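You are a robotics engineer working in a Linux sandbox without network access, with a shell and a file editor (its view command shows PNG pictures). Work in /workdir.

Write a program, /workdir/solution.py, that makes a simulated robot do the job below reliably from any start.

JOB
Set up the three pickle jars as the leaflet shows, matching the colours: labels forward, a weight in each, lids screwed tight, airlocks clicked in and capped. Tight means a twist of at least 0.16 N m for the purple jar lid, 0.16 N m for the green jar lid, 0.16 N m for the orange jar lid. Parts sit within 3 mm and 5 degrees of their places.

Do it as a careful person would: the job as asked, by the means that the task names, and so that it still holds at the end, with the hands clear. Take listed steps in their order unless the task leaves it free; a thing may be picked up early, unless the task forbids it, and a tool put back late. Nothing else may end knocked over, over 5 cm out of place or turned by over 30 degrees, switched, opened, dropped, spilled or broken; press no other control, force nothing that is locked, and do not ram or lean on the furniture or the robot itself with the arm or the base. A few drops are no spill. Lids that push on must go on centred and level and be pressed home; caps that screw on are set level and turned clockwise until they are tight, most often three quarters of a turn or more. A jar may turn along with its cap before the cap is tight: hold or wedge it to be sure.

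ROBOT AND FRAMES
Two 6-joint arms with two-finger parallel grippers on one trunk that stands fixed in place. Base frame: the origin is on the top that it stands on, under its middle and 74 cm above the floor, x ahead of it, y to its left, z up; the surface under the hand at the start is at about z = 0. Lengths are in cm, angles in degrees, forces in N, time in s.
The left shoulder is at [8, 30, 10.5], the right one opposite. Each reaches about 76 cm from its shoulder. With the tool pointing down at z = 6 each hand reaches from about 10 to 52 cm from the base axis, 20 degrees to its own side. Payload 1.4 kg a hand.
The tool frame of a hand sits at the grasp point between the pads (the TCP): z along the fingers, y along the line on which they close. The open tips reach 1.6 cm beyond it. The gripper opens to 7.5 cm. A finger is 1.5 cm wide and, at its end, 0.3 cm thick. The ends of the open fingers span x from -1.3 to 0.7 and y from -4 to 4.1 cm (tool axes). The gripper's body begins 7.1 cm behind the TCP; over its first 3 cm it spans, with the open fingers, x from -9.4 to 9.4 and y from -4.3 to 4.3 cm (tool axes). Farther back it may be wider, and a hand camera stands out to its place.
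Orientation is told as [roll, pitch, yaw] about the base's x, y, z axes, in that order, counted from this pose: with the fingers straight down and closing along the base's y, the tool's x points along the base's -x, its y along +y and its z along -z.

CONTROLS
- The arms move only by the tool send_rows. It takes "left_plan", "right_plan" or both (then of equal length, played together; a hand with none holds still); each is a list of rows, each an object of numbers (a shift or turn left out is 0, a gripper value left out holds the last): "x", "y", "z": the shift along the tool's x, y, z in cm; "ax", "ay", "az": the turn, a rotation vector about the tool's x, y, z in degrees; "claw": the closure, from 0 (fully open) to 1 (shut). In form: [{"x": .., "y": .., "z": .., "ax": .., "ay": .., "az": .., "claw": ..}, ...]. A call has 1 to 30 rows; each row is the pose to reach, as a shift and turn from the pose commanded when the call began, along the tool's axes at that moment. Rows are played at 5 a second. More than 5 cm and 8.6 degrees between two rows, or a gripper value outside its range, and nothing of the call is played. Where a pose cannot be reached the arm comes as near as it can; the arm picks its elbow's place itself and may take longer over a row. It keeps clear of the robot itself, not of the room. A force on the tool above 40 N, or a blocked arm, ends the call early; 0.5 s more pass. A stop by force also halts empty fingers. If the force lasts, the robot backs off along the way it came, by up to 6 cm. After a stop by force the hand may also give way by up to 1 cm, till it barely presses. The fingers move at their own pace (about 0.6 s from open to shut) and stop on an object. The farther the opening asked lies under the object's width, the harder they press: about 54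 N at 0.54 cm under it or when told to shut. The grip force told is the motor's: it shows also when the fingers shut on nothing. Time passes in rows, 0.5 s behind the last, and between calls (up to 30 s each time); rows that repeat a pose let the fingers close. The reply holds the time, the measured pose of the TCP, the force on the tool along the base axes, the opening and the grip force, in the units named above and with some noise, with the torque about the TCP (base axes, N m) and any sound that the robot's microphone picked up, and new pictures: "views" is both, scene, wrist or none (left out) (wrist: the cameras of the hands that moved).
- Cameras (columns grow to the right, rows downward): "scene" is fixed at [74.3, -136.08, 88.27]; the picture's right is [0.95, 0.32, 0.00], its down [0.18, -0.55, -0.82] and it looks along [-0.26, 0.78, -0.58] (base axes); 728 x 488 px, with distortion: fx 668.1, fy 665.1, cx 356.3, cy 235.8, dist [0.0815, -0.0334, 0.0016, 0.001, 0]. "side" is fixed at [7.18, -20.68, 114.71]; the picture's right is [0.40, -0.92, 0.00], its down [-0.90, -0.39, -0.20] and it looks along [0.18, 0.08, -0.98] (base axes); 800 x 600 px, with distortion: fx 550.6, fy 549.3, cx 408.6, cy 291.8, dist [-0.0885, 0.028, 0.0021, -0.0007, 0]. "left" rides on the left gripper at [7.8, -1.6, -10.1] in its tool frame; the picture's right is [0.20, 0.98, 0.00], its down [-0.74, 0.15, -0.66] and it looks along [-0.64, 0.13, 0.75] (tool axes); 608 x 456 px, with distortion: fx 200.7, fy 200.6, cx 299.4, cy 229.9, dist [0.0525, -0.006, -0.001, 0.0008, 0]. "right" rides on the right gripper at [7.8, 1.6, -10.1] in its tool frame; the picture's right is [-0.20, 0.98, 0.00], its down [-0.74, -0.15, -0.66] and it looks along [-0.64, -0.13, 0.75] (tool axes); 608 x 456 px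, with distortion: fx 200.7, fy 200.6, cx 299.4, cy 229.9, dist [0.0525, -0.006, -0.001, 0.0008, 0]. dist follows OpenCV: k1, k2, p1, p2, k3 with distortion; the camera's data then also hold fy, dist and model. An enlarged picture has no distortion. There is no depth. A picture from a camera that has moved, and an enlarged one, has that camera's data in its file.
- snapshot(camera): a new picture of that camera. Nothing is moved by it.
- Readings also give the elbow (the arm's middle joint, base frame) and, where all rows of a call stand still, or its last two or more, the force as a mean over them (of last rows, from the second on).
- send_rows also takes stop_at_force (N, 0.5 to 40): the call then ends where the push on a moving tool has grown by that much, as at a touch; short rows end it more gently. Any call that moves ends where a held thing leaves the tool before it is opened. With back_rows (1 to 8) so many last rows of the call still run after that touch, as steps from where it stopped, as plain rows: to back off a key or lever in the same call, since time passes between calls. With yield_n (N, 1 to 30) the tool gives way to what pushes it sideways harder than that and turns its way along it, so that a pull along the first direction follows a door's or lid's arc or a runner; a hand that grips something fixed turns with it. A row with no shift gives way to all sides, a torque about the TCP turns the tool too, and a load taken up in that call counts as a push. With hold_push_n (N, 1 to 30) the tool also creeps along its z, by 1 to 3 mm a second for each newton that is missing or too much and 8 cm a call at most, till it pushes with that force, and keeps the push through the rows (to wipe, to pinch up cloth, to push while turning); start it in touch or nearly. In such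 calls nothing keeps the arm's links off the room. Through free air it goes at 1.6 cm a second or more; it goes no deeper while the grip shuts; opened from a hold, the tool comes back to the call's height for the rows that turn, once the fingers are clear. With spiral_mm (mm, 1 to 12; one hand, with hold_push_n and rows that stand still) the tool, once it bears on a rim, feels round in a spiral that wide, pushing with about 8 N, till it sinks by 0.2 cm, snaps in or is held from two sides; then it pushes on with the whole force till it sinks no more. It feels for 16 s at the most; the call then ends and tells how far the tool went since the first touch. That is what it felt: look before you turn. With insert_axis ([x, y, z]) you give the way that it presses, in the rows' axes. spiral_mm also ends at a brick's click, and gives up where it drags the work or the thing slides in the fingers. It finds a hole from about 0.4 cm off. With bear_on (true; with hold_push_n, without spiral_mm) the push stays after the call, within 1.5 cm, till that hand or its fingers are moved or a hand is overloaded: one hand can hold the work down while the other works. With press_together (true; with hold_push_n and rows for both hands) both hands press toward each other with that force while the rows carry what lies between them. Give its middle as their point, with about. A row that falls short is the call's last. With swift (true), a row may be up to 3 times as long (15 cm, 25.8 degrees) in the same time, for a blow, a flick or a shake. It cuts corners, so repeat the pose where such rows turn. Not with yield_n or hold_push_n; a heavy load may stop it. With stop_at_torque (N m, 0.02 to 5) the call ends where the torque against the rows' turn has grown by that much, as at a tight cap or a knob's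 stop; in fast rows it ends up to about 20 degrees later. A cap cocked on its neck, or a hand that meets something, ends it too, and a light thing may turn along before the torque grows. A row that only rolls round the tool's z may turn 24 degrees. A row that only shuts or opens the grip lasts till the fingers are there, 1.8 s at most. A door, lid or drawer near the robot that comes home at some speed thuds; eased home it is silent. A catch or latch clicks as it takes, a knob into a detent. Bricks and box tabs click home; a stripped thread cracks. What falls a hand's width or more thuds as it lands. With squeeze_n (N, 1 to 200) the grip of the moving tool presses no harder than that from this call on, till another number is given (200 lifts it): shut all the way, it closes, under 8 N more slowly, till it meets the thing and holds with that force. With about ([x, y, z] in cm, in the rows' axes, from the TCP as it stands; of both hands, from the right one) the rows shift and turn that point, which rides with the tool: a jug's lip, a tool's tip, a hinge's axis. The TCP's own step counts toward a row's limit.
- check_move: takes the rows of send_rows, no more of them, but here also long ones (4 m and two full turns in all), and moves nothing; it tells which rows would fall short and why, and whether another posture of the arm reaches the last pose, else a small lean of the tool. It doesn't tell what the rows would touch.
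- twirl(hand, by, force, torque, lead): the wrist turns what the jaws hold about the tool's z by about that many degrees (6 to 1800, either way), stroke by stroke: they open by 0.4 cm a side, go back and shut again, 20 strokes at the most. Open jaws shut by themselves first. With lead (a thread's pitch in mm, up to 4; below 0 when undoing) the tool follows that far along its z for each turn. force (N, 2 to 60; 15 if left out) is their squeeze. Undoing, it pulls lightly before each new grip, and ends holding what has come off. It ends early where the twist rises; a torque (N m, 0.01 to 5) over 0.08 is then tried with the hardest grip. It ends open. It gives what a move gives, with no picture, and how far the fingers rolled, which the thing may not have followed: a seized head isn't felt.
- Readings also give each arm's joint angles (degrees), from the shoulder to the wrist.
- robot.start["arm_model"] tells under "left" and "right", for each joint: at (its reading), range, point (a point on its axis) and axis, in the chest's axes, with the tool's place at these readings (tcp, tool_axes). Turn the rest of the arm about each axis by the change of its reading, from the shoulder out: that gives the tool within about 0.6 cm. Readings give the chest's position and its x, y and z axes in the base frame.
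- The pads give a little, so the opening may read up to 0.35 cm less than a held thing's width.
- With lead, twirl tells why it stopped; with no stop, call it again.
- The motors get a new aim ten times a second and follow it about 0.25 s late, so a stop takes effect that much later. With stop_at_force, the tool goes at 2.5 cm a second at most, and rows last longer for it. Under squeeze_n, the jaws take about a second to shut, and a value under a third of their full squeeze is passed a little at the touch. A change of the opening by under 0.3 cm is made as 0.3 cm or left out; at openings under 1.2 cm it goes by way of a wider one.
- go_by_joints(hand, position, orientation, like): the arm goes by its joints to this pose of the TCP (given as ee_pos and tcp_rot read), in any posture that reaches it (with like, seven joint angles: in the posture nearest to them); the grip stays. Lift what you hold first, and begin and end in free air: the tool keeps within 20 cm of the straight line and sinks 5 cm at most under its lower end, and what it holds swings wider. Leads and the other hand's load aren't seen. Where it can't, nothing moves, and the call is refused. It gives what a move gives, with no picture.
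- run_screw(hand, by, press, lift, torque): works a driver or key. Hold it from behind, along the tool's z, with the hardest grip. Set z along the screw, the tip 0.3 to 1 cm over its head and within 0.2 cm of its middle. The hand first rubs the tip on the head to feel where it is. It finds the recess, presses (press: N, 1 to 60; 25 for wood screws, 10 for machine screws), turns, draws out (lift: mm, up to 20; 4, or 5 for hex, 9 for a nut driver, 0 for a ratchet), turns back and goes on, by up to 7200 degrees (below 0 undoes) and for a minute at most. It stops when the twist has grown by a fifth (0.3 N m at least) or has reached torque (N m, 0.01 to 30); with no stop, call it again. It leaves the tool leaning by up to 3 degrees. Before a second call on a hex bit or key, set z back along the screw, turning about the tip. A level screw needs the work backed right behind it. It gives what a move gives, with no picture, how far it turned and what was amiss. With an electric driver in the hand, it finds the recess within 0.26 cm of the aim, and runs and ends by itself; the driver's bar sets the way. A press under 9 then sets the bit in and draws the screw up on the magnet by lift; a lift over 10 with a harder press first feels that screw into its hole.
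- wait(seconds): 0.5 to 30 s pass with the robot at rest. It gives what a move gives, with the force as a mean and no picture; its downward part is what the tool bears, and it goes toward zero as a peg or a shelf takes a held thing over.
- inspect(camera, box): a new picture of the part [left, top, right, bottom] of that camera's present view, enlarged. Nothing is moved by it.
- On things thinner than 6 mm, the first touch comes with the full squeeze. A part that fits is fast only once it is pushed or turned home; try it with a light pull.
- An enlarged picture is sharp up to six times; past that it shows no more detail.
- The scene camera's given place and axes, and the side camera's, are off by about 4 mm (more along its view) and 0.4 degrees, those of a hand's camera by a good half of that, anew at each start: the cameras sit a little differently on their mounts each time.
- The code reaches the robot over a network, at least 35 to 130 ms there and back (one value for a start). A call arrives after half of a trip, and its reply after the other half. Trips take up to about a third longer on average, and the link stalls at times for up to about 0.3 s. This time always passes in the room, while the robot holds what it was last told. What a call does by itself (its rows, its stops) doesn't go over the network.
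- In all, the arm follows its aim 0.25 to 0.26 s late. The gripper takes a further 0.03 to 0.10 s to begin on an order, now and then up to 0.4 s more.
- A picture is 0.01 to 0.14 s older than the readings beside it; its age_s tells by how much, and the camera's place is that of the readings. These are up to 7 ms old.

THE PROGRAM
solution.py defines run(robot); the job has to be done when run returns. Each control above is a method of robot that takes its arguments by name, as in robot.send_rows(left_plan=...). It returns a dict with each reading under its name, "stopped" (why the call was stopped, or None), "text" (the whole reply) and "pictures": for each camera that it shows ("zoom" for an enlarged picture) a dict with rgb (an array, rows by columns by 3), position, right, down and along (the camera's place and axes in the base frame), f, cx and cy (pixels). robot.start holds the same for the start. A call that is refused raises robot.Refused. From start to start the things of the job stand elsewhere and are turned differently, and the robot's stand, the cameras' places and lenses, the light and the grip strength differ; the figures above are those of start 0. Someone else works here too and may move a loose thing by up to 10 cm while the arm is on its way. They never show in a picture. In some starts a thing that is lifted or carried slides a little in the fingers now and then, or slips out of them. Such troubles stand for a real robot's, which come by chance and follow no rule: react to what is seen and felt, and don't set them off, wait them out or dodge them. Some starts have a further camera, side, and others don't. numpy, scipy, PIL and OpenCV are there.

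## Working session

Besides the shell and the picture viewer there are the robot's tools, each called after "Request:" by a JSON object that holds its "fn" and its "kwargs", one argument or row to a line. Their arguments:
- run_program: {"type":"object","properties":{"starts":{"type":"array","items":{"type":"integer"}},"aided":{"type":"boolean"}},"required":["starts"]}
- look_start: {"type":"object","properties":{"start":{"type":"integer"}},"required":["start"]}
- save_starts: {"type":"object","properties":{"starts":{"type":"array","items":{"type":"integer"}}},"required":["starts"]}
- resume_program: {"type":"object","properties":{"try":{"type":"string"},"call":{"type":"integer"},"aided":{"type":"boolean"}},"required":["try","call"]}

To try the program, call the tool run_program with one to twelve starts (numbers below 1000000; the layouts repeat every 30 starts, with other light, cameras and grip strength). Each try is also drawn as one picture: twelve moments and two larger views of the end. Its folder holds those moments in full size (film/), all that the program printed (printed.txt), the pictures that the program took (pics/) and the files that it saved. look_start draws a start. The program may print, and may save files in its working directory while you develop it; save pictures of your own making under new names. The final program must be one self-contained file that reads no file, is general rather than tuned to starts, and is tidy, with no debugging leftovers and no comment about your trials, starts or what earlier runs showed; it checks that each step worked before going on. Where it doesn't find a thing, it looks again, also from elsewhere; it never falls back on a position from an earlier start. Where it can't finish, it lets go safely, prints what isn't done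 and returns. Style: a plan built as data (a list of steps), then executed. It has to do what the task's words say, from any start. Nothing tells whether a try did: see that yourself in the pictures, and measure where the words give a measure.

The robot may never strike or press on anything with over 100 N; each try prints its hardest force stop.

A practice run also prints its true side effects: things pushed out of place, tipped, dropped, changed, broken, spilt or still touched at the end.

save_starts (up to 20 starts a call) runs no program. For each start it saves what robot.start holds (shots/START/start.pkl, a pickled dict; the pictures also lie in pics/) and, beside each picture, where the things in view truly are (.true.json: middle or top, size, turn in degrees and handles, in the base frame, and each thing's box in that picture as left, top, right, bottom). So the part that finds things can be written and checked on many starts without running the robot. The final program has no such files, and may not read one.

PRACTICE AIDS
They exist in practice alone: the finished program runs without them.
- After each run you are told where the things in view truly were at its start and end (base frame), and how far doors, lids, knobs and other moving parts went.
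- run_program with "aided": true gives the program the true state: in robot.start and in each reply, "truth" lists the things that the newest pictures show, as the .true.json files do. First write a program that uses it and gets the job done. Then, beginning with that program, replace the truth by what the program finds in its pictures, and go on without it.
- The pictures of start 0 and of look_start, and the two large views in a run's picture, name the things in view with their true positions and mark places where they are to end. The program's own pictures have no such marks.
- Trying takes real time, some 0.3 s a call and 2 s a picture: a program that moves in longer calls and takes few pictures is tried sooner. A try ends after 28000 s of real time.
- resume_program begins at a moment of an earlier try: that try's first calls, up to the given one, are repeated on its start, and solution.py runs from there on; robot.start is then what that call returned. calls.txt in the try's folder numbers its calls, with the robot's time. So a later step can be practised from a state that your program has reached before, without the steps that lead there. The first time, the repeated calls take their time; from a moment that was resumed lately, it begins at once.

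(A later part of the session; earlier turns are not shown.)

```bash
cd /workdir && cat src/j_handling.py dev/full.py
```

```text
# ---------------------------------------------------------------- taking things up and bringing them somewhere

SQUEEZE = {'jar': 50, 'weight': 40, 'lid': 40, 'airlock': 40, 'cap': 20, 'stand': 40}
TIPPING = {'jar': 0, 'weight': 48, 'lid': 15, 'cap': 15}  # a lean from which a part safely drops onto its foot


class Handler(Finder):
    def __init__(self, robot):
        super().__init__(robot)
        self.under_way = []  # things for which others are being cleared away

    def among(self, things):
        """For each arm, the solids that it has to keep clear of among these things."""
        return {arm: self.solids(arm, things) for arm in self.arms.values()}

    def rests(self, thing, others, tilt=None):
        """Poses, by spot and yaw, amid the things and so on the table, at the spots where a thing has room."""
        amid = cv2.convexHull(np.float32([other.middle[:2] for other in self.things] + [base[:2] for base in BASES.values()]))
        spots = np.array([spot for spot in grid(np.arange(8, 70, 4), np.arange(-72, 72, 4))
                          if cv2.pointPolygonTest(amid, tuple(spot), True) > 0])
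        poses = resting(thing, spots, np.arange(0, 360, 30.0), tilt)
        room = room_round(thing, poses, ROBOT_SOLIDS + solids_of(others + self.homes))
        return poses[np.argsort(-room.max(1))[:max(12, (room.max(1) > 3.5).sum())]]

    def next_move(self, thing, goals, extras, others):
        """The next move that brings a thing nearer to one of the goals among these other things, or None."""
        return cheapest_move(thing, goals, extras, self.rests(thing, others), self.among(others))

    def bring(self, thing, goals, extras):
        """Take a thing up so that it can go to one of the goals. Returns the move that has begun."""
        for _ in range(30):
            self.review(thing)
            if thing.kind == 'jar' and not thing.upset:
                self.read_label(thing)
            move = self.next_move(thing, goals, extras, self.besides(thing))
            if move is None:
                self.get_at(thing, goals, extras)
            elif self.pick(thing, move):
                if move.final:
                    return move
                self.put_down(move.arm, move.end[None])
        raise Trouble(f'the {thing} could not be taken up')

    def shift(self, thing, goals, extras=0.0):
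        """Put a thing on the table at one of the goals."""
        move = self.bring(thing, goals, np.reshape(extras, (-1, 1)))
        self.put_down(move.arm, move.end[None])

    def approach(self, arm, thing, hover, opening):
        """Go to a pose over a thing and measure it. Returns its pose, or None if it lies otherwise than planned."""
        self.engage(arm)
        arm.set_opening(opening)
        self.travel(arm, hover)
        return self.sight(arm, thing, 1.0)

    def sight(self, arm, thing, doubt):
        """The pose of a thing under the hand, or None if it lies otherwise than was thought."""
        before = thing.pose @ frame(thing.shape.middle * Z)
        seen = self.measure(arm, thing, doubt)
        if seen is None:
            arm.shunned.append(arm.tool)
            self.lose(thing)
        change = between(before, thing.pose @ frame(thing.shape.middle * Z))
        if norm(change[:3]) < 1.0 and norm(change[3:]) < 6:
            return None if thing.labels.argmax() else seen
        thing.labels = 0.5 * thing.labels
        return None

    def pick(self, thing, move):
        """Take a thing and lift it. False if that has to be planned anew."""
        arm, rise = move.arm, RISE[thing.kind] * Z
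        thing.pose = move.start
        seen = self.approach(arm, thing, moved(move.tools[0], rise), opening_for(thing, move.grasp))
        if seen is None:
            return False
        arm.settle(moved(seen @ move.grasp, rise), 0.2)
        seen = self.sight(arm, thing, 0.5)
        if seen is None:
            return False
        arm.shunned.append(move.tools[0])
        arm.settle(moved(seen @ move.grasp, 0.5 * Z), 0.4)
        arm.settle(seen @ move.grasp, 0.15)
        arm.grip(thing, SQUEEZE[thing.kind], width_for(thing, move.grasp))
        arm.shunned.pop()
        arm.held, arm.hold = thing, np.linalg.inv(arm.tool) @ seen
        arm.hold[1, 3] -= place(arm.hold @ move.grasp @ frame(Z))[1]
        arm.first_hold = arm.hold
        arm.withdraw(3 * Z)
        self.measure_held(arm)
        shift, turn = slide(arm.first_hold, arm.hold)
        if shift > 1.0 or turn > 12:
            self.touch_down(arm, seen)
        return arm.held is not None

    def easiest(self, arm, ends, extras=0.0):
        """Of these poses, the one to which the arm best brings its load as that sits in the fingers."""
        grasp = np.linalg.inv(arm.hold)
        tools, solids, opening = ends @ grasp, self.solids(arm), opening_for(arm.held, grasp)
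        costs = extras + hardship(arm, tools, opening, solids, 0.1) + 0.3 * hardship(arm, moved(tools, 3 * Z), opening, solids, 0.1)
        if not np.isfinite(costs.min()):
            raise Askew(f'the {arm.held} sits too askew in the fingers')
        return ends[costs.argmin()]

    def carry(self, arm, ends, height, extras=0.0):
        """Bring the load to a height over the easiest of these poses, which is returned."""
        end = self.easiest(arm, ends, extras)
        self.travel(arm, moved(end @ np.linalg.inv(arm.hold), height * Z))
        self.measure_held(arm)
        return self.easiest(arm, end[None])

    def lower(self, arm, pose, height, tolerance):
        """Bring the load to a height over a pose close by."""
        arm.settle(moved(pose @ np.linalg.inv(arm.hold), height * Z), tolerance)

    def let_go(self, arm):
        arm.check_load()
        thing = arm.held
        thing.pose, arm.held = arm.load, None
        arm.set_opening(min(FULLY_OPEN, arm.opening + (0.75 if thing.kind == 'weight' else 1.65)))
        arm.withdraw(RISE[thing.kind] * Z)

    def put_down(self, arm, ends, extras=0.0):
        try:
            end = self.carry(arm, ends, 3, extras)
        except Askew:
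            arm.hold = arm.first_hold
            end = self.easiest(arm, ends, extras)
            self.travel(arm, moved(end @ np.linalg.inv(arm.hold), 4 * Z))
        self.touch_down(arm, end)

    def touch_down(self, arm, end):
        """Lower the load until it rests on the table at about this pose, and let it go."""
        thing = arm.held
        with contextlib.suppress(Trouble):
            self.lower(arm, end, 0.7, 0.25)
        arm.press(2)
        self.let_go(arm)
        tips = thing.kind in ROUND and 12 < lean(end) < 60
        thing.pose = frame(place(end) * [1, 1, 0]) if tips else end
        self.sight(arm, thing, 1.0)

    def set_aside(self, arm):
        """Put the load down at a free spot close by."""
        thing = arm.held
        rests = self.rests(thing, self.besides(thing)).reshape(-1, 4, 4)
        room = room_round(thing, rests, self.solids(arm))
        self.put_down(arm, rests, np.where(room < 0.5, np.inf, 3 * ramp(room, 3.5, 0) + 0.03 * norm(place(rests) - place(arm.tool))))

    def set_upright(self):
        """Turn the parts that have fallen over back onto their feet; those on their heads by way of their sides."""
        for thing in self.things * 2:
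            if thing.upset:
                tilt = 90 if lean(thing.pose) > 150 else TIPPING[thing.kind]
                rests = self.rests(thing, self.besides(thing), tilt).reshape(-1, 4, 4)
                self.shift(thing, rests, 0.03 * norm(place(rests) - thing.middle))

    def recover(self):
        """After trouble, get both hands empty and clear of things."""
        for arm in self.arms.values():
            arm.take(self.robot.wait(seconds=0.5))
            if arm.has_lost_load:
                self.forget(arm.held)
                arm.held = None
            if arm.gripping and not arm.held:
                arm.set_opening(arm.opening + 1.6)
            self.rise(arm)
            if arm.held:
                self.measure_held(arm)
                self.set_aside(arm)

    def get_at(self, thing, goals, extras):
        """Drag a thing that cannot be taken up where it lies, or clear away something that is in the way."""
        ends = np.array([thing.middle, place(goals[0])])
        near = sorted((other for other in self.besides(thing, *self.under_way) if other.loose),
                      key=lambda other: min(solid.distance(ends).min() for solid in other.solids()))
        for away in [[]] + [[other] for other in near[:5]] + [near[:count] for count in (2, 3, 5, len(near))]:
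            others = self.besides(thing, *away)
            action = away and self.next_move(thing, goals, extras, others) or cheapest_drag(thing, self.among(others))
            if action:
                return self.clear_for(thing, action, away) if away else self.drag(thing, action)
        raise Trouble(f'the {thing} is out of reach')

    def clear_for(self, thing, action, blockers):
        """Set aside the one of the blockers that is most in the way of an action."""
        arm, tools = action.arm, action.tools
        needed = np.concatenate([carried(tools, hand_balls(arm.hand, FULLY_OPEN)), arm_balls(arm.hand, backward(arm.hand, tools))], 1)
        needed = np.vstack([*needed, as_balls(thing.points())])
        blocker = min(blockers, key=lambda other: clearance(needed, other.solids(), 20))
        rests = self.rests(blocker, self.besides(blocker)).reshape(-1, 4, 4)
        gaps = np.array([clearance(needed, blocker.solids(rest), 6) for rest in rests])
        if blocker.kind == 'stand':
            gaps[rests[:, :3, 0] @ self.homes[0].pose[:3, 0] < 0.2] = 0
        self.under_way.append(thing)
        try:
            self.shift(blocker, rests, np.where(gaps < 2, np.inf, 6 - gaps + 0.03 * norm(place(rests) - blocker.middle)))
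        finally:
            self.under_way.pop()

    def drag(self, thing, drag):
        arm = drag.arm
        seen = self.approach(arm, thing, drag.tools[1], 0)
        if seen is None:
            return
        hook = moved(drag.hook, thing.middle * [1, 1, 0] + (place(seen) - place(thing.pose)))
        arm.settle(moved(hook, 0.6 * Z), 0.3)
        arm.press(2)
        arm.move(moved(arm.tool, drag.pull), 0.3, **arm.pushing(2))
        arm.withdraw(4 * Z)
        thing.pose = moved(thing.pose, drag.gain)
        self.sight(arm, thing, 1.5)


"""Runs the built program with logging; the truth (aided) is used for the log only."""
from harness import *
import jars
from jars import *
def pack(view):
    v=View.__new__(View); v.__dict__.update(view.__dict__)
    v.image=cv2.imencode('.png',np.clip(view.image,0,255).round().astype(np.uint8))[1]; return v
def unpack(v):
    v.image=cv2.imdecode(v.image,1).astype(np.float32); return v
def instrument(P):
    os.makedirs('fits',exist_ok=True); rec=[]; of=jars.fit
    def fit(view,thing,*a,**k):
        f=of(view,thing,*a,**k); rec.append((view,thing,f,a)); return f
    jars.fit=fit
    def note(tag,view,thing,f,start,ok,extra=''):
        t=P.true(thing) if thing.kind in NAMES_KINDS else None
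        mid=place(f.pose)+f.pose[:3,2]*{'jar':4.7,'weight':1.225}.get(thing.kind,thing.shape.middle)
        P.say(f'  {tag}',thing,'ok' if ok else 'NO','q %.2f vis %.2f'%(f.quality,f.in_sight),np.array(f.by_piece) if tag=='identify' else '','moved',between(start,f.pose).round(1),'at',mid,'lean %.1f'%lean(f.pose),*(['err',mid-t['centre'],'tilt',t['tilt'],'yaw',t['yaw'],'%.0f'%bearing(f.pose[:3,2 if thing.kind=='airlock' else 0])] if t else []),extra)
        im=dbg.draw(view,thing,start,k=1,col=(255,0,0)); im=dbg.draw(view,thing,f.pose,im,k=1)
        fn=f'fits/{P.n:04d}_{tag}_{thing.kind}'; Image.fromarray(im).save(fn+'.jpg',quality=85)
        pickle.dump((pack(view),thing,start,f,t),open(fn+'.pkl','wb'))
    def wrap(cls,name,getthing):
        f0=getattr(cls,name)
        def g(s,*a,**k):
            rec.clear(); th=getthing(s,*a); start=None if th is None else (a[0].load if name=='measure_held' else th.pose).copy()
            r=f0(s,*a,**k)
            if name=='identify':
                for kind in PARTS:
                    c=[x for x in rec if x[1].kind==kind]
                    if c:
                        b=best_of(x[2] for x in c); view,thing,_,aa=next(x for x in c if x[2] is b); thing=Thing(kind,thing.colour,b.pose)
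                        note(name,view,thing,b,aa[0],r[0] is not None and r[0].kind==kind,'merit %.2f'%r[1])
            elif rec:
                b=best_of(x[2] for x in rec); note(name,rec[0][0],th,b,start,r is not None and r is not False,getattr(a[0],'name',getattr(a[0],'hand',''))+(f' labels {np.round(th.labels,1)}' if th.kind=='jar' else ''))
            return r
        setattr(cls,name,g)
    wrap(Job,'measure',lambda s,eye,th,*a:th); wrap(Job,'measure_held',lambda s,arm:arm.held); wrap(Job,'sight_rack',lambda s,arm:s.find('rack')[0]); wrap(Job,'identify',lambda s,*a:None)
    trace(P,Job,['survey','search','lay_out','pick','put_down','drag','clear_for','read_rack','check_stand','get_at','put_in','screw_lid','click_airlock','put_stand_back','calibrate','recover','set_aside','lose','clear_hands'])
    osk=Job.sink
    def sink(s,arm,seat):
        r=osk(s,arm,seat); P.say('SINK',arm.held,r,place(arm.load)-place(seat)-SETTING[arm.held.kind][2]*Z); return r
    Job.sink=sink
    oa=Job.attempt
    def attempt(s,action):
        def act():
            try: return action()
            except (Trouble,P.Refused) as e: P.troubles.append(f'{P.n}: {e}'); raise
        s.step=getattr(s,'step',-3)+1; checkpoint(P,s,f'{s.step:02d}_{P.n}') if s.step>=0 else None
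        P.say('cpu %.0f'%time.process_time()); return oa(s,act)
    Job.attempt=attempt; P.troubles=[]
    os_=Job.search
    def search(s):
        os_(s)
        for th in s.things:
            c=[t for t in P.all if NAMES.get(t['name'])==(th.kind,th.colour)]
            if c and th.kind!='leaflet':
                t=min(c,key=lambda t:norm(np.array(t['centre'])-th.middle)); e=norm((th.middle-t['centre'])[:2])
                if e>1.6: P.say('BAD',th,th.middle,t); P.troubles.append(f'{P.n}: BAD {th} {e:.1f}')
    Job.search=search
NAMES_KINDS=(*PARTS,'stand')
def finish(P):
    print('calls',P.n,'t',P.last_t,'cpu %.0f'%time.process_time(),'MB',__import__('resource').getrusage(0).ru_maxrss//1024,*P.troubles[:14],sep=' | ')
def run(robot,no_side=False):
    if no_side: robot.start['pictures'].pop('side',None)
    P=Proxy(robot); instrument(P); oi=Job.__init__
    def init(s,r): oi(s,r); P.B=s
    Job.__init__=init
    try: jars.run(P)
    except Capped: print('CAPPED')
    finally: finish(P)
def resume(robot,path,upto=None):
    P,B,_=restore(robot,path); instrument(P); k=B.step; B.step-=1
    try: B.execute(B.plan()[k:upto])
    finally: finish(P)
```

```bash
cd /workdir && cat src/d_vision.py src/e_finding.py
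```

```text
# ---------------------------------------------------------------- measuring in pictures

# Each colour's hues (where they begin, are sure, and end) and the saturation at which it is sure.
HUES = {'purple': ((270, 288, 342, 356), 0.42), 'green': ((48, 62, 132, 150), 0.42),
        'orange': ((12, 20, 31, 38), 0.5), 'wood': ((24, 32, 48, 58), 0.33)}
ON_TOP = ('top', 'dark', 'bright', 'hollow')  # the looks of pieces that show from above only


def saturation(rgb):
    return np.ptp(rgb, axis=-1) / (rgb.max(-1) + 12)


def tint(rgb, colour, faint=False):
    """How surely (0 to 1) the pixels have this colour, which is faint behind glass."""
    hues, sure = HUES[colour]
    hue = cv2.cvtColor(np.float32(rgb), cv2.COLOR_RGB2HSV)[..., 0] if rgb.size else rgb[..., 0]
    strength = np.interp(saturation(rgb), (0.04, 0.16, sure), (0, 0.7, 1)) if faint else ramp(saturation(rgb), 0.14, sure)
    return np.float32(np.interp(hue, hues, (0, 1, 1, 0)) * strength)


def edge_likeness(look, colour, inner, outer):
    """How well (0 to 1) the colours inside and outside an edge suit a piece with this look."""
    light = (inner.sum(-1) + 20) / (outer.sum(-1) + 20)
    if look in ('paint', 'pickles', 'wood'):
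        colour = 'wood' if look == 'wood' else colour
        return ramp(tint(inner, colour) - tint(outer, colour), 0.12, 0.5)
    if look in ('plastic', 'thin plastic'):
        as_vivid = ramp(np.ptp(outer, axis=-1) / (np.ptp(inner, axis=-1) + 1), 0.5, 0.85)
        return ramp(tint(inner, colour) - tint(outer, colour) * as_vivid, 0.12, 0.5) * (1 if look == 'plastic' else 0.5)
    if look == 'dark':
        return tint(outer, colour) * ramp(light, 0.87, 0.6)
    if look == 'hollow':
        return 0.5 * tint(outer, 'wood') * ramp(light, 0.92, 0.7)
    if look == 'cavity':
        return ramp(light, 0.95, 0.8) * (tint(outer, colour) if colour else ramp(saturation(outer), 0.35, 0.2))
    if look == 'glass':
        return 0.6 - 0.5 * tint(inner, colour) * ramp(tint(outer, colour), 0.6, 0.2)
    if look == 'label':
        return ramp((inner.min(-1) + 10) / (outer.min(-1) + 10), 1.2, 1.6) * ramp(saturation(outer) - saturation(inner), 0.04, 0.16)
    if look == 'top':
        return tint(inner, colour) * ramp(light, 1.05, 1.2)
    if look == 'bright':
        return ramp(saturation(inner), 0.35, 0.2) * ramp(light, 1.02, 1.15)
    return ramp(saturation(inner), 0.5, 0.35)


def camera_pose(picture):
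    u, _, v = np.linalg.svd(np.column_stack([picture['right'], picture['down'], picture['along']]))
    pose = frame(picture['position'])
    pose[:3, :3] = u @ v
    return pose


class View:
    """A picture with its camera's pose and lens, and the convex point sets that hide parts of it."""

    def __init__(self, picture, pose, balance, screens=()):
        self.image = cv2.GaussianBlur(picture['rgb'].astype(np.float32), (0, 0), 0.7) * np.float32(balance)
        self.size = np.array(self.image.shape[1::-1])
        self.focal = np.array([picture['f'], picture.get('fy', picture['f'])])
        self.centre = np.array([picture['cx'], picture['cy']])
        self.lens = picture.get('dist', (0, 0, 0, 0))[:4]
        self.pose = pose
        self.screens = list(screens)

    def depth(self, points):
        return (points - place(self.pose)) @ self.pose[:3, 2]

    def flat(self, points):
        local = to_local(self.pose, points)
        return local[..., :2] / np.maximum(local[..., 2:], 0.05)

    def pixel(self, points):
        x, y = np.moveaxis(self.flat(points), -1, 0)
        k1, k2, p1, p2 = self.lens
        r2 = np.minimum(x * x + y * y, 4)
        scale = 1 + k1 * r2 + k2 * r2 * r2
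        bent = [x * scale + 2 * p1 * x * y + p2 * (r2 + 2 * x * x), y * scale + p1 * (r2 + 2 * y * y) + 2 * p2 * x * y]
        return np.stack(bent, -1) * self.focal + self.centre

    def shows(self, pixels, margin=3):
        return ((pixels >= margin) & (pixels <= self.size - 1 - margin)).all(-1)

    def sample(self, pixels, image=None):
        image = self.image if image is None else image
        where = pixels.astype(np.float32).reshape(len(pixels), -1, 2)
        values = cv2.remap(image, where, None, cv2.INTER_LINEAR, borderMode=cv2.BORDER_REPLICATE)
        return values.reshape(pixels.shape[:-1] + image.shape[2:])

    def hull(self, points):
        """The points that make the outline of a convex set, in order."""
        points = points[self.depth(points) > 0.8]
        if len(points) < 3:
            return points[:0]
        return points[cv2.convexHull(self.flat(points).astype(np.float32), returnPoints=False)[:, 0]]

    def covers(self, hull, points, margin):
        """Which points appear inside an outline, or within a margin (as an angle in radians) of it."""
        if len(hull) < 3:
            return np.zeros(len(points), bool)
        corners = self.flat(hull)
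        outward = unit(np.roll(corners, -1, 0) - corners)[:, ::-1] * [1, -1]
        return (self.flat(points) @ outward.T - (corners * outward).sum(1) < margin).all(1)

    def hides(self, points, margin=0.012):
        hidden = np.zeros(len(points), bool)
        for screen in self.screens:
            covered = self.covers(self.hull(screen), points, margin)
            if covered.any():
                walls = ConvexHull(screen).equations
                outward = walls[(points @ walls[:, :3].T + walls[:, 3]).argmax(1), :3]
                hidden |= covered & ((outward * unit(place(self.pose) - points)).sum(1) < 0.25)
        return hidden


def turned_away(piece, eye):
    """Whether a piece that shows from one side only has its back to the eye."""
    points, look = piece
    middle = points.mean(0)
    if look == 'label':
        return unit(eye - middle) @ unit(middle * [1, 1, 0]) < 0.3
    return look in ON_TOP and eye[2] < points[:, 2].min() + 1 or look == 'cavity' and eye[2] > -2


def outline(view, shape, pose):
    """The outline of a shape: its points in sight, their tangents and pieces, and what share of all they are."""
    hulls = [view.hull(apply(pose, points)) for points, _ in shape.pieces]
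    spacing = max(0.06, 2.5 * norm(place(pose) - place(view.pose)) / view.focal[0])
    parts, eye = [np.zeros((0, 7))], to_local(pose, place(view.pose))
    for index, hull in enumerate(hulls):
        if len(hull) < 3 or turned_away(shape.pieces[index], eye):
            continue
        sides = np.roll(hull, -1, 0) - hull
        ends = np.cumsum(norm(sides))
        along = np.arange(spacing / 2, ends[-1], spacing * (0.4 if shape.pieces[index][1] == 'label' else 1))
        side = np.searchsorted(ends, along)
        tangents = unit(sides[side])
        points = hull[side] + sides[side] - tangents * (ends[side] - along)[:, None]
        keep = np.ones(len(points), bool)
        for other, (_, look) in enumerate(shape.pieces):
            if other != index and look == shape.pieces[index][1] and look not in ('hollow', 'label'):
                keep &= ~view.covers(hulls[other], points, -0.001)
        parts.append(np.c_[points, tangents, np.full(len(points), index)][keep])
    edges = np.vstack(parts)
    seen = view.shows(view.pixel(edges[:, :3])) & ~view.hides(edges[:, :3])
    return edges[seen, :3], edges[seen, 3:6], edges[seen, 6], seen.sum() / max(len(seen), 1)


def edges_across(view, thing, pixels, outward, pieces, reach):
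    """The offsets and scores of the edges that lie on short lines across an outline."""
    steps = np.arange(-reach - 4, reach + 5)
    lines = pixels[:, None] + steps[:, None] * outward[:, None]
    along = outward[:, None, ::-1] * [1.5, -1.5]
    colours = sum(view.sample(lines + k * along) for k in (-1, 0, 1)) / 3
    slope = norm(colours[:, 2:] - colours[:, :-2]) * 160 / (colours[:, 1:-1].max(-1) + 40)
    before, peak, after = slope[:, 2:-4], slope[:, 3:-3], slope[:, 4:-2]
    inner, outer = (colours[:, 1:-7] + colours[:, 2:-6]) / 2, (colours[:, 6:-2] + colours[:, 7:-1]) / 2
    sharpness = peak - np.minimum(slope[:, :-6], slope[:, 6:])
    scores = ramp(np.minimum(sharpness, 3 * sharpness - peak), 3, 14) * (peak > before) * (peak >= after)
    scores *= view.shows(lines[:, 4:-4])
    for index, (_, look) in enumerate(thing.shape.pieces):
        own = pieces == index
        scores[own] *= edge_likeness(look, thing.colour, inner[own], outer[own])
    offsets = steps[4:-4] + 0.5 * (before - after) / np.minimum(before - 2 * peak + after, -1e-6)
    return np.where(scores > 0, offsets, 0), scores.astype(float)


def consensus(offsets, scores, slopes, amounts, blur, draws=600):
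    """Of many changes that put a few outline points on edges, the one that puts the most of them there."""
    count, reach = slopes.shape[1], offsets.shape[1] // 2
    if not scores.any():
        return -amounts
    drawn = np.random.default_rng(0).choice(scores.size, (draws, count + 1), p=scores.ravel() / scores.sum())
    chosen = slopes[drawn // scores.shape[1]] / blur
    stiffness = np.swapaxes(chosen, 1, 2) @ chosen + np.eye(count)
    pull = np.einsum('dpc,dp->dc', chosen, offsets.ravel()[drawn] / blur) - amounts
    changes = np.vstack([np.zeros(count), np.linalg.solve(stiffness, pull[..., None])[..., 0]])
    steps = np.arange(-reach, reach + 1)
    support = np.minimum(scores @ np.exp(-0.5 * ((steps[:, None] - steps) / blur) ** 2), 1)
    expected = np.rint(changes @ slopes.T).astype(int)
    found = support[np.arange(len(slopes)), np.clip(expected, -reach, reach) + reach] * (np.abs(expected) <= reach)
    return changes[(found.mean(1) - 0.003 * np.square(amounts + changes).sum(1)).argmax()]


@dataclass
class Fit:
    pose: np.ndarray
    quality: float  # the share of the visible outline that lies on a suitable edge
    in_sight: float  # the share of the outline that is visible
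    by_piece: list  # the quality of each piece's outline
    amounts: np.ndarray
    covariance: np.ndarray


def fit(view, thing, start, freedom, reaches=(20, 10, 5, 3)):
    """Move a thing from a start pose until its outline lies on the picture's edges.

    The columns of freedom are the shifts and turns (in the start's axes) that are one standard deviation.
    """
    count = freedom.shape[1]

    def pose_at(amounts):
        step = amounts @ freedom.T
        return start @ frame(step[..., :3], step[..., 3:])

    amounts, weights, stiffness = np.zeros(count), np.zeros(1), np.eye(count)
    for reach in reaches:
        pose = pose_at(amounts)
        points, tangents, pieces, in_sight = outline(view, thing.shape, pose)
        if len(points) < 12:
            return Fit(start, 0.0, 0.0, [0.0] * len(thing.shape.pieces), np.zeros(count), np.eye(count))
        pixels = view.pixel(points)
        outward = unit(view.pixel(points + 0.01 * tangents) - pixels)[:, ::-1] * [1, -1]
        offsets, scores = edges_across(view, thing, pixels, outward, pieces, reach)
        nudged = apply(pose_at(amounts + 1e-3 * np.eye(count)), to_local(pose, points))
        slopes = ((view.pixel(nudged) - pixels) * outward).sum(-1).T / 1e-3
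        change = consensus(offsets, scores, slopes, amounts, max(reach / 9, 1.0))
        for blur in np.repeat(np.geomspace(max(reach / 6, 1.5), max(reach / 12, 0.8), 3), 2):
            misses = offsets - (slopes @ change)[:, None]
            pulls = scores * np.exp(-0.5 * (misses / blur) ** 2)
            total = pulls.sum(1)
            weights = total / (total + 0.05)
            weighted = slopes.T * weights / (4 * blur * blur)
            stiffness = weighted @ slopes + np.eye(count)
            change += np.linalg.solve(stiffness, weighted @ ((pulls * misses).sum(1) / (total + 1e-9)) - amounts - change)
        amounts = amounts + change
    by_piece = [weights[pieces == index].sum() / max((pieces == index).sum(), 1) for index in range(len(thing.shape.pieces))]
    due = np.array([look != 'label' for _, look in thing.shape.pieces])[pieces.astype(int)]
    return Fit(pose_at(amounts), weights.sum() / max(due.sum(), 12), in_sight, by_piece, amounts, np.linalg.inv(stiffness))


def freedom(pose, about, axes, shifts, turns):
    """Freedom for a fit: spreads of shifts along the given axes, and of turns round them at a point."""
    axes, lever = pose[:3, :3].T @ axes, to_local(pose, about)
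    turning = axes * turns
    return np.block([[axes * shifts, np.radians(np.cross(lever, turning.T).T)], [np.zeros((3, 3)), turning]])


class Calibration:
    """A Kalman filter over both arms' errors and the rack's place, fed with pictures of the rack."""

    def __init__(self, mounts):
        self.mounts = mounts
        self.state = np.zeros(2 * len(ERROR_SPREAD) + 3)
        self.covariance = np.diag(np.square(2 * ERROR_SPREAD + [1.5, 1.5, 3.0]))

    def errors(self, hand, state=None):
        first = len(ERROR_SPREAD) * (hand == 'right')
        return (self.state if state is None else state)[..., first:first + len(ERROR_SPREAD)]

    def shift(self, hand, state=None):
        """What makes up for the errors in the working posture, where the TCP truly is where it reads."""
        posture = np.array([0, 25, 72.5, 82.5, 0, 0])
        return place(forward(hand, posture) - forward(hand, posture + joint_errors(posture, self.errors(hand, state))))

    def tool(self, hand, reading, state=None):
        """Where the tool truly is when it reads so."""
        joints = backward(hand, reading)
        return moved(forward(hand, joints + joint_errors(joints, self.errors(hand, state))), self.shift(hand, state))

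    def joints(self, hand, tool, straightest=ELBOW_BEND):
        """The joint readings at which the tool truly is there."""
        joints = backward(hand, moved(tool, -self.shift(hand)), straightest)
        return joints - joint_errors(joints, self.errors(hand))

    def camera(self, hand, reading, state=None):
        errors = self.errors(hand, state)
        return self.tool(hand, reading, state) @ frame(errors[..., 12:15], errors[..., 15:]) @ self.mounts[hand]

    def rack(self, state=None):
        x, y, yaw = np.moveaxis((self.state if state is None else state)[..., -3:], -1, 0)
        return frame(np.stack([x, y, 0 * x], -1), yaw[..., None] * Z)

    def learn(self, hand, reading, view, rack):
        """Take in a picture. Returns the rack's pose as this arm has to aim at it from here, or None."""
        states = self.state + 1e-3 * np.vstack([np.zeros(len(self.state)), np.eye(len(self.state))])
        seen = np.linalg.inv(self.camera(hand, reading, states)) @ self.rack(states)
        slopes = between(seen[0], seen[1:]).T / 1e-3
        start = view.pose @ seen[0]
        play = freedom(start, place(view.pose), np.eye(3), [0.06] * 3, [0.2] * 3)
        spread = np.linalg.cholesky(slopes @ self.covariance @ slopes.T + play @ play.T)
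        pixels = 2.5 * view.focal[0] * math.sqrt(np.square(spread[:3]).sum()) / norm(place(seen[0]))
        found = fit(view, rack, start, spread, search_reaches(pixels))
        if found.quality < 0.45 or found.in_sight < 0.12:
            return None
        gain = self.covariance @ slopes.T @ np.linalg.inv(spread).T
        self.state = self.state + gain @ found.amounts
        self.covariance = self.covariance + gain @ (found.covariance - np.eye(6)) @ gain.T
        return self.camera(hand, reading) @ np.linalg.inv(view.pose) @ found.pose


def search_reaches(pixels):
    """Ever shorter search lines for a fit whose start may be so many pixels off."""
    return [reach for reach in (48, 32, 20, 20, 10, 10) if reach < 1.6 * pixels] + [6, 4, 3]


# ---------------------------------------------------------------- finding things in pictures

def stances(kind, tilts=None):
    """The poses in which a thing leans so (by default: as usual) with its middle over the origin."""
    shape, step = SHAPES[kind], 15.0 if kind in PARTS else 5.0
    return np.concatenate([spin(Z, np.arange(0, 360 if tilt % 180 else shape.period, step)) @ stance(kind, tilt)
                           for tilt in tilts or shape.tilts[:1]])


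@functools.cache
def probes(kind):
    """Points inside the part of a thing that has its colour, and points round that part."""
    shape = SHAPES[kind]
    pieces = [points for points, look in shape.pieces if look == shape.pieces[0][1]]
    inner = np.vstack([points - 0.35 * np.clip(points - points.mean(0), -1, 1) for points in pieces])
    whole = np.vstack(pieces)
    x, y, _ = np.abs(whole).max(0) + 1.0
    if kind == 'leaflet':
        inner = apply(BOARD @ frame([0, 0, 15.2], 90 * X), border(19.5, 13.7))
        outer = apply(BOARD @ frame([0, 0, 15.2], 90 * X), border(23, 17.2))
    elif kind in ('rack', 'stand'):
        outer = border(x, y) + 0.8 * Z
    else:
        outer = rings(*((x * (1.2 if kind == 'jar' else 1), z) for z in np.quantile(whole[:, 2], (0.2, 0.6))))[::3]
    return np.random.default_rng(0).permutation(inner)[:56], outer


def border(half_x, half_y):
    """Points round a level rectangle."""
    along = np.linspace(-1, 1, 10)
    return np.vstack([grid(along, (-1, 1), (0,)), grid((-1, 1), along, (0,))]) * [half_x, half_y, 0]


def likeness(view, thing):
    """A picture of how much the pixels look like the thing; nothing where they are screened."""
    if thing.kind in ('weight', 'cap', 'leaflet'):
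        image = 1.5 * np.log(view.image.min(-1) + 20)
    elif (thing.kind, thing.colour) == ('airlock', 'orange'):  # wood in the shade has its hue, but is duller
        image = tint(view.image, thing.colour) * np.ptp(view.image, axis=-1) / 110
    else:
        image = tint(view.image, thing.colour or 'wood', faint=thing.kind == 'airlock')
    for screen in view.screens:
        hull = view.hull(screen)
        if len(hull) > 2:
            cv2.fillConvexPoly(image, np.clip(view.pixel(hull), -9999, 9999).round().astype(np.int32), np.nan)
    return np.pad(image, 1, constant_values=np.nan)


def contrasts(view, image, kind, poses, step=1):
    """For each pose, by how much more a likeness picture holds inside the thing than round it."""
    def values(points):
        points = apply(poses, points[::step])
        pixels = np.where(view.depth(points)[..., None] > 1, view.pixel(points), -1)
        x, y = np.moveaxis(np.clip(pixels.round() + 1, 0, view.size + 1).astype(int), -1, 0)
        return np.sort(image[y, x], -1)

    def share(values, part):
        return np.take_along_axis(values, (part * np.isfinite(values).sum(-1, keepdims=True)).astype(int), -1)[..., 0]

    inner, outer = map(values, probes(kind))
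    inside = np.mean([share(inner, part) for part in (0.05, 0.15, 0.3, 0.5, 0.7)], 0)
    outside = np.mean([share(outer, part) for part in (0.3, 0.45, 0.6, 0.75, 0.85)], 0)
    in_sight = np.isfinite(inner).mean(-1) * np.isfinite(outer).mean(-1)
    return np.nan_to_num((inside - outside) * ramp(in_sight, 0.1, 1) ** 0.4)


def likely_poses(view, thing, poses, count, apart):
    """Those of the poses that suit the picture best and lie apart."""
    image = likeness(view, thing)
    poses = poses[view.shows(view.pixel(place(poses)), -view.size.max()) & (view.depth(place(poses)) > 1)]
    if len(poses) > 20000:
        poses = poses[np.argsort(-contrasts(view, image, thing.kind, poses, 7))[:10000]]
    scores = contrasts(view, image, thing.kind, poses)
    ends = apply(poses, np.array([[0, 0, 0], [0, 0, 2 * thing.shape.middle], [thing.shape.period / 40, 0, 0]]))
    chosen = []
    while len(chosen) < count and scores.max(initial=0) > 0.08:
        best = scores.argmax()
        chosen.append(poses[best])
        scores[norm(ends - ends[best]).max(1) < apart] = 0
    return chosen


def spread(poses, spots):
    return moved(poses, spots[:, None]).reshape(-1, 4, 4)


def fit_resting(view, thing, pose, doubt):
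    """Fit a thing that rests within about doubt of a pose."""
    middle = place(pose @ frame(thing.shape.middle * Z))
    tilt = 2.5 if thing.kind == 'airlock' or lean(pose) > 30 else 1.5 if thing.pocket else 0.05
    turn = 0.01 if thing.kind in ROUND and abs(pose[2, 2]) > 0.9 else (6 if thing.kind in PARTS else 2.5) * doubt
    far = view.depth(middle) > 40
    leeway = freedom(pose, middle, np.eye(3), [doubt, doubt, 0.05 if far else 0.3], [tilt, tilt, turn])
    return fit(view, thing, pose, leeway, search_reaches(2 * doubt * view.focal[0] / view.depth(middle)))


def best_of(fits):
    return max(filter(None, fits), key=lambda found: found.quality * found.in_sight ** 0.3, default=None)


def locate(view, thing, poses, count, apart):
    """The best fit of a thing that begins at one of the likeliest of these poses, or None."""
    return best_of(fit_resting(view, thing, pose, apart / 2) for pose in likely_poses(view, thing, poses, count, apart))


def slide(hold, later):
    """How far a thing has slid and turned at the pads from one hold to another."""
    change = between(frame(Z), later @ np.linalg.inv(hold) @ frame(Z))
    return norm(change[:3]), norm(change[3:])


def fit_held(view, thing, tool, hold, first_hold):
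    """Fit a thing that may have slid and turned between the pads."""
    pads = tool @ frame(Z)

    def fit_from(pose, play, reaches):
        leeway = freedom(pose, place(pads), tool[:3, :3], [0.3 * play, 0.15, 0.3 * play], [0.4, 3.0 * play, 0.4])
        return fit(view, thing, pose, leeway, reaches)

    slides = grid(np.linspace(-1.2, 1.2, 9), (0,), np.linspace(-1.2, 1.2, 9), (0,), np.linspace(-30, 30, 13), (0,))
    poses = pads @ frame(slides[:, :3], slides[:, 3:]) @ frame(-Z) @ hold
    unmoved = fit_from(tool @ hold, 1, (20, 10, 6, 4))
    starts = [*moved(tool @ first_hold, np.outer((0, -0.7, -2), Z)), *likely_poses(view, thing, poses, 3, 0.4)]
    others = [fit_from(pose, 2, (48, 32, 20, 10, 6, 4)) for pose in starts]

    def merit(found):
        shift, turn = slide(first_hold, np.linalg.inv(tool) @ found.pose)
        return found.quality * ramp(found.in_sight, 0, unmoved.in_sight + 1e-9) + 0.03 * (found is unmoved) - 0.03 * shift - 0.005 * turn

    return max([unmoved, *others], key=merit)


def face_colours(view, pose, xs, y, zs):
    """The colours on a patch of a thing's front face, and how clearly (0 to 1) the view shows them."""
    points = apply(pose, grid(xs, (y,), zs))
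    pixels = view.pixel(points)
    seen = view.shows(pixels) & ~view.hides(points) & (view.depth(points) > 1)
    square_on = unit(points.mean(0) - place(view.pose)) @ pose[:3, 1]
    return view.sample(pixels[:, None])[seen], ramp(square_on, 0.2, 0.55) * ramp(seen.mean(), 0.3, 0.9)


def note_labels(view, jar, found):
    """Add what a fit shows to the evidence for each face of a jar: above 0 if it looks labelled, below if not."""
    if lean(found.pose) > 30:
        return
    evidence = []
    for pose, outlined in zip(found.pose @ FACES, ramp(np.array(found.by_piece[-4:]), 0.3, 0.6)):
        colours, clarity = face_colours(view, pose, np.linspace(-1.5, 1.5, 9), -2.8, np.linspace(3.5, 4.7, 5))
        evidence.append(clarity and clarity * (2 * outlined - (1 - outlined) * ramp(tint(colours, jar.colour).mean(), 0.2, 0.5)))
    jar.labels = np.clip(jar.labels + np.array(evidence), -1, 2)


def rack_labels(view, pose):
    """For the rack's front and back and each pocket along it, how much the label there has each colour."""
    labels = np.zeros((2, 3, 3))
    for side, pocket in itertools.product(range(2), range(3)):
        colours, clarity = face_colours(view, pose @ spin(Z, 180 * side), POCKETS[pocket] + np.linspace(-3, 3, 25), -4.5,
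                                        np.linspace(0.6, 1.9, 6))
        labels[side, pocket] = [clarity and clarity * tint(colours, colour).mean() for colour in COLOURS]
    return labels
```

```bash
cd /workdir && cat dev/harness.py dev/lg.py; cat /tmp/mockall.txt
```

```text
import sys, os, time, pickle, numpy as np, cv2
sys.path.insert(0,'/workdir/dev')
import jars as J, dbg
from PIL import Image
np.set_printoptions(precision=2,suppress=True,linewidth=220)
cv2.setNumThreads(1)
NAMES={'jar of cabbage':('jar','purple'),'jar of beans':('jar','green'),'jar of carrots':('jar','orange'),'pickle weight':('weight',None),'airlock cap':('cap',None),'leaflet':('leaflet',None),'airlock stand':('stand',None)}
for c in J.COLOURS: NAMES[c+' jar lid']=('lid',c); NAMES[c+' airlock']=('airlock',c)
def from_truth(t):
    k,c=NAMES[t['name']]; x,y,z=t['centre']
    if k=='airlock':
        T=J.frame([x,y,z],t['yaw']*J.Z)@J.spin(J.Y,t['tilt'])@J.spin(J.Z,180)@J.frame(-3.35*J.Z)
    else: T=J.frame([x,y,t['foot_top_z'][0]],t['yaw']*J.Z)
    return J.Thing(k,c,T)
CAP=1700
class Capped(Exception): pass
class Proxy:
    def __init__(s,robot,n=0):
        s.robot=robot; s.start=robot.start; s.Refused=robot.Refused; s.n=n; s.truth=robot.start.get('truth') or []; s.log=open('log.txt','a'); s.last=None; s.last_t=0; s.B=None; s.all=list(s.truth)
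    def say(s,*a):
        print(f'[{s.n}]',*a,file=s.log,flush=True)
    def __getattr__(s,name):
        f=getattr(s.robot,name)
        def call(**kw):
            if s.n>=CAP: raise Capped
            r=f(**kw); s.n+=1; s.last=r; s.last_t=r.get('t',s.last_t)
            if r.get('pictures') and r.get('truth'): s.watch(r['truth'])
            if r.get('pictures') and r.get('truth'): s.truth=r['truth']; s.all=s.truth+[t for t in s.all if not any(u['name']==t['name'] and (np.linalg.norm(np.subtract(u['centre'],t['centre']))<1 or t['name'] not in('pickle weight','airlock cap')) for u in s.truth)]
            extra=[l for l in r['text'].split('\n') if l and not l.startswith(('t:','left_','right_','chest','right joints allow','left joints allow','truth'))]
            if name not in('snapshot','inspect'):
                h='left' if 'left_plan' in kw or kw.get('hand')=='left' else 'right'
                o={k:(v if not k.endswith('plan') else len(v)) for k,v in kw.items()}
                s.say(name,o,'t',r.get('t'),'pos',r.get(h+'_ee_pos'),'F',r.get(h+'_mean force') or r.get(h+'_contact_force'),'T',r.get(h+'_ft_torque'),'w',r.get(h+'_grip_width'),r.get(h+'_finger_force'),*(['STOP',r['stopped']] if r['stopped'] else []),*extra)
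            return r
        return call
    def watch(s,truth):
        for t in truth:
            c=[u for u in s.all if u['name']==t['name']]
            if not c or 'centre' not in t: continue
            u=min(c,key=lambda u:np.linalg.norm(np.subtract(u['centre'],t['centre'])))
            d=np.linalg.norm(np.subtract(u['centre'],t['centre']))
            held=[a.held for a in getattr(s.B,'arms',{}).values() if a.held]
            if (d>0.05 or abs(u.get('tilt',0)-t.get('tilt',0))>1 or abs(J.wrapped(u['yaw']-t['yaw']))>2) and not any(NAMES.get(t['name'])==(h.kind,h.colour) and np.linalg.norm(h.middle[:2]-t['centre'][:2])<3 for h in held):
                s.say('   ~',t['name'],u['centre'],'->',t['centre'],'yaw',u['yaw'],t['yaw'],'tilt',t.get('tilt'))
    def true(s,thing):
        c=[t for t in s.truth if NAMES.get(t['name'])==(thing.kind,thing.colour)]
        if not c: return None
        return min(c,key=lambda t:np.linalg.norm(np.array(t['centre'])-thing.middle))
def hook(P,save_views=True):
    of=J.fit
    os.makedirs('fits',exist_ok=True); cnt=[0]
    def fit(view,thing,start,freedom,reaches=(20,10,5,3)):
        f=of(view,thing,start,freedom,reaches)
        t=P.true(thing); cnt[0]+=1
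        mid=J.place(f.pose)+f.pose[:3,2]*{'jar':4.7,'weight':1.225}.get(thing.kind,thing.shape.middle)
        P.say('  fit',thing,'q %.2f'%f.quality,'vis %.2f'%f.in_sight,'moved',J.between(start,f.pose),'at',mid,'lean %.1f'%J.lean(f.pose),*(['err',mid-t['centre'],'tilt',t['tilt'],'yaw',t['yaw'],'%.1f'%J.bearing(f.pose[:3,2 if thing.kind=='airlock' else 0])] if t else []))
        if save_views:
            im=dbg.draw(view,thing,start,k=1,col=(255,0,0)); im=dbg.draw(view,thing,f.pose,im,k=1)
            Image.fromarray(im).save(f'fits/{P.n:04d}_{cnt[0]:03d}_{thing.kind}.jpg',quality=90)
            v=J.View.__new__(J.View); v.__dict__.update(view.__dict__); v.image=np.clip(view.image,0,255).round().astype(np.uint8)
            pickle.dump((v,thing,start,freedom,reaches,t),open(f'fits/{P.n:04d}_{cnt[0]:03d}_{thing.kind}.pkl','wb'))
        return f
    J.fit=fit
def link(B,P):
    B.robot=P
    if P: P.B=B
    for a in [*B.arms.values(),*getattr(B,'cameras',[])]: a.robot=P
def checkpoint(P,B,name,extra=None):
    link(B,None); pickle.dump((P.n,B,extra),open(f'cp_{name}.pkl','wb')); link(B,P)
    P.say('CHECKPOINT',name)
def restore(robot,path):
    n,B,extra=pickle.load(open(path,'rb')); P=Proxy(robot,n); link(B,P)
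    return P,B,extra
def trace(P,cls,names):
    for name in names:
        def wrap(f,name):
            def g(s,*a,**k):
                def short(x):
                    if isinstance(x,J.Thing): return f'{x}@{x.middle}'
                    if isinstance(x,J.Arm): return x.hand
                    if isinstance(x,J.FixedCamera): return x.name
                    if isinstance(x,np.ndarray) and x.shape==(4,4): return str(J.place(x))
                    if isinstance(x,J.Move): return f'Move({x.arm.hand} cost {x.cost:.1f} {"final" if x.final else "via"} to {J.place(x.end)} tilts {180-J.lean(x.tools)})'
                    if isinstance(x,J.Drag): return f'Drag({x.arm.hand} cost {x.cost:.1f} gain {x.gain} tilt {180-J.lean(x.hook):.0f})'
                    if isinstance(x,np.ndarray): return f'arr{x.shape}' if x.size>3 else str(x)
                    if isinstance(x,list): return str([short(y) for y in x])
                    return str(x)
                P.say('==',name,*map(short,a))
                try: return f(s,*a,**k)
                except J.Trouble as e: P.say('!!',name,e); raise
            g.__name__=name
            return g
        setattr(cls,name,wrap(getattr(cls,name),name))
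import sys,re,glob
run,a,b=sys.argv[1],int(sys.argv[2]),int(sys.argv[3]); pat=sys.argv[4] if len(sys.argv)>4 else '.'; w=int(sys.argv[5]) if len(sys.argv)>5 else 170
for l in open(glob.glob(f'/workdir/runs/{run}*/log.txt')[0] if '_' not in run else f'/workdir/runs/{run}/log.txt'):
    m=re.match(r'\[(\d+)\]',l)
    if not m or not a<=int(m[1])<=b or 'BAD' in l and 'BAD' not in pat or not re.search(pat,l): continue
    l=re.sub(r"'name': |'size': [^]]*], |stops so far.*|'insert_axis': [^]]*],?|send_rows |, 'stop_at_force': 9.0| T \[[^]]*\]| t \d+\.\d|[{}',]",'',l.rstrip())
    l=re.sub(r"right_plan: ",'R',l).replace('left_plan: ','L'); l=re.sub(r'\[ +','[',l); l=re.sub(r' +\]',']',l); l=re.sub(' +',' ',l); l=re.sub(r'(?<=\d)\.(?=[ \]])','',l).replace('-0 ','0 ').replace('-0]','0]').replace('measure_held','held').replace('measure ','m ')
    print(l[:w])
```

```bash
cd /workdir/dev && sed -i "s/'recover','set_aside'/'recover','set_upright','set_aside'/" full.py && sleep 330; cat /tmp/mockall.txt; cat mockjob.py | head -60
```

```text
1 ok missing 0 calls 369 rows 2739 cpu 25 picks 21 drags 2 clears 0 worst 9.8 stroke 125 left True []
0 ok missing 0 calls 369 rows 2709 cpu 36 picks 20 drags 6 clears 1 worst 15.7 stroke 125 left False []
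2 ok missing 0 calls 337 rows 2478 cpu 29 picks 18 drags 4 clears 0 worst 12.8 stroke 125 left False []
3 ok missing 0 calls 351 rows 2488 cpu 34 picks 21 drags 2 clears 0 worst 12.4 stroke 125 left False []
4 ok missing 0 calls 349 rows 2484 cpu 21 picks 20 drags 3 clears 0 worst 7.5 stroke 125 left False []
5 ok missing 0 calls 344 rows 2480 cpu 24 picks 20 drags 2 clears 0 worst 13.4 stroke 125 left False []
7 ok missing 0 calls 286 rows 2022 cpu 9 picks 16 drags 0 clears 0 worst 7.3 stroke 125 left False []
6 ok missing 0 calls 361 rows 2675 cpu 33 picks 21 drags 3 clears 0 worst 12.1 stroke 125 left False []
8 ok missing 0 calls 329 rows 2432 cpu 18 picks 19 drags 0 clears 0 worst 13.7 stroke 125 left True []
10 ok missing 0 calls 300 rows 2168 cpu 12 picks 17 drags 0 clears 0 worst 7.0 stroke 125 left False []
9 ok missing 0 calls 387 rows 2876 cpu 26 picks 22 drags 5 clears 1 worst 14.2 stroke 125 left False []
11 ok missing 0 calls 395 rows 3078 cpu 14 picks 22 drags 2 clears 0 worst 22.8 stroke 105 left True []
12 ok missing 0 calls 321 rows 2313 cpu 16 picks 18 drags 2 clears 0 worst 7.5 stroke 125 left False []
13 ok missing 0 calls 338 rows 2446 cpu 22 picks 20 drags 1 clears 0 worst 9.6 stroke 125 left False []
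14 ok missing 0 calls 323 rows 2427 cpu 29 picks 18 drags 0 clears 0 worst 14.6 stroke 125 left True []
15 ok missing 0 calls 334 rows 2375 cpu 27 picks 19 drags 3 clears 1 worst 7.5 stroke 125 left False []
16 ok missing 0 calls 337 rows 2499 cpu 26 picks 19 drags 3 clears 0 worst 12.0 stroke 125 left False []
17 ok missing 0 calls 341 rows 2481 cpu 20 picks 19 drags 2 clears 0 worst 14.4 stroke 125 left True []
18 ok missing 0 calls 319 rows 2255 cpu 19 picks 19 drags 0 clears 0 worst 13.6 stroke 125 left False []
19 ok missing 0 calls 330 rows 2372 cpu 25 picks 20 drags 0 clears 0 worst 14.2 stroke 125 left False []
20 ok missing 0 calls 382 rows 2812 cpu 32 picks 22 drags 3 clears 1 worst 11.2 stroke 125 left True []
21 ok missing 0 calls 327 rows 2369 cpu 25 picks 19 drags 1 clears 0 worst 8.3 stroke 125 left False []
22 ok missing 0 calls 337 rows 2427 cpu 23 picks 20 drags 0 clears 0 worst 13.6 stroke 125 left True []
23 ok missing 0 calls 331 rows 2406 cpu 30 picks 19 drags 2 clears 0 worst 11.6 stroke 125 left False []
24 ok missing 0 calls 313 rows 2174 cpu 22 picks 18 drags 1 clears 0 worst 14.0 stroke 125 left False []
26 ok missing 0 calls 305 rows 2204 cpu 12 picks 17 drags 0 clears 0 worst 9.1 stroke 125 left True []
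25 ok missing 0 calls 361 rows 2642 cpu 31 picks 21 drags 3 clears 0 worst 11.7 stroke 125 left False []
27 ok missing 0 calls 321 rows 2409 cpu 21 picks 19 drags 0 clears 0 worst 9.5 stroke 125 left False []
import sys,time; sys.path.insert(0,'/workdir/dev')
from harness import *
from jars import *
import mock, common, jars
BIG=pickle.load(open('/workdir/dev/big.pkl','rb'))
YAWS=pickle.load(open('/workdir/dev/yaws.pkl','rb'))
def true_things(i):
    th=[]
    for j in [i]+([i+30] if i<10 else []):
      for t in common.truth(j):
        if (YAWS.get((i,t['name']),t['yaw'])-t['yaw'])%180==90: t=dict(t,yaw=YAWS[i,t['name']])
        x=from_truth(t)
        if x.kind=='leaflet': continue
        if not any(o.kind==x.kind and o.colour==x.colour and norm(o.middle-x.middle)<1 for o in th): th.append(x)
    return th
class MockJob(Job):
    def say(s,*a): print(*a,file=s.out,flush=True)
    def measure(s,arm,thing,doubt=1.0): return thing.pose
    def measure_held(s,arm): return True
    def sight_rack(s,arm): return s.calibration.rack()
    def review(s,*a): pass
    def search(s): pass
    def seek_large(s,*a): return True
    def read_label(s,jar): return 0
    def confirm(s,*a): pass
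    def sink(s,arm,seat): super().sink(arm,seat); return True
    def pick(s,thing,move):
        s.say('   pick',thing,move.arm.hand,'cost %.1f'%move.cost,'final' if move.final else 'via',thing.middle,'->',place(move.end),'tilts',180-lean(move.tools)); s.picks+=1; s.worst=max(s.worst,move.cost)
        return super().pick(thing,move)
    def drag(s,thing,drag):
        s.say('   drag',thing,drag.arm.hand,'cost %.1f'%drag.cost,thing.middle,drag.gain); s.drags+=1
        return super().drag(thing,drag)
    def clear_for(s,thing,action,blockers):
        s.say('   clear for',thing,[str(b) for b in blockers]); s.clears+=1
        return super().clear_for(thing,action,blockers)
    def stroke(s,arm,lid,point):
        t=super().stroke(arm,lid,point); s.say('   stroke',arm.hand,len(t)*5,'tilt %.0f'%(180-lean(t[0]))); s.short=min(s.short,len(t)*5); return t
    def attempt(s,action):
        def act():
            try: return action()
            except Trouble as e: s.say('   !!',e); s.troubles.append(str(e)); raise
        s.say(getattr(action,'func',action).__name__,getattr(action,'args',''),'calls',s.robot.calls,'cpu %.0f'%(time.process_time()-s.t0))
        return super().attempt(act)
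def grip(arm,thing,squeeze,width=None): arm.set_opening(width or thing.shape.grip_width)
def bear(arm,most): arm.snaps+=1
ofollow=Arm.follow
def follow(arm,tools,**o):
    if 'stop_at_torque' in o:
        arm.k=getattr(arm,'k',0)+1
        if arm.k%4 in(3,0): return 'torque'
    return ofollow(arm,tools,**o)
Arm.grip=grip; Arm.bear_down=bear; Arm.follow=follow
def setup(i,out=sys.stdout):
    R=mock.Mock(i); B=MockJob(R); B.picks=B.drags=B.clears=B.worst=0; B.short=999; B.out=out; B.troubles=[]; B.t0=time.process_time()
    B.things=true_things(i); d=BIG[i]; cam='scene' if i in(24,) else 'side'
    rack=d[cam].pose; leaf=max((d.get((c,'leaflet')) for c in('side','scene') if d.get((c,'leaflet'))),key=lambda f:f.quality).pose
    if (place(leaf)-place(rack))@rack[:3,1]<0: rack=rack@spin(Z,180)
    B.calibration.state[-3:]=*place(rack)[:2],bearing(rack[:3,0]); B.things+=[Thing('rack',None,B.calibration.rack()),Thing('leaflet',None,leaf)]
    if not B.find('stand') and d.get((cam,'stand')): B.things.append(Thing('stand',None,d[cam,'stand'].pose))
    B.pockets=dict(zip(COLOURS,POCKETS)); B.homes=[Thing('stand',None,t.pose) for t in B.find('stand')]; B.fence_in(); return R,B
```

```bash
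cd /workdir && tail -3 /tmp/mockall.txt; pgrep -af mockjob; ls runs | tail -8; grep -n "set_upright" dev/full.py | cut -c1-80; ls runs/029_start19 | grep cp_
```

```text
27 ok missing 0 calls 321 rows 2409 cpu 21 picks 19 drags 0 clears 0 worst 9.5 stroke 125 left False []
28 ok missing 0 calls 374 rows 2683 cpu 20 picks 22 drags 3 clears 1 worst 9.5 stroke 125 left False []
29 ok missing 0 calls 306 rows 2151 cpu 16 picks 18 drags 0 clears 0 worst 9.1 stroke 125 left False []
028_start29
028_start4
029_start0
029_start11
029_start14
029_start16
029_start19
029_start20
38:    trace(P,Job,['survey','search','lay_out','pick','put_down','drag','clear_
cp_00_86.pkl
cp_01_125.pkl
cp_02_125.pkl
cp_03_159.pkl
cp_04_379.pkl
cp_05_440.pkl
cp_06_469.pkl
```

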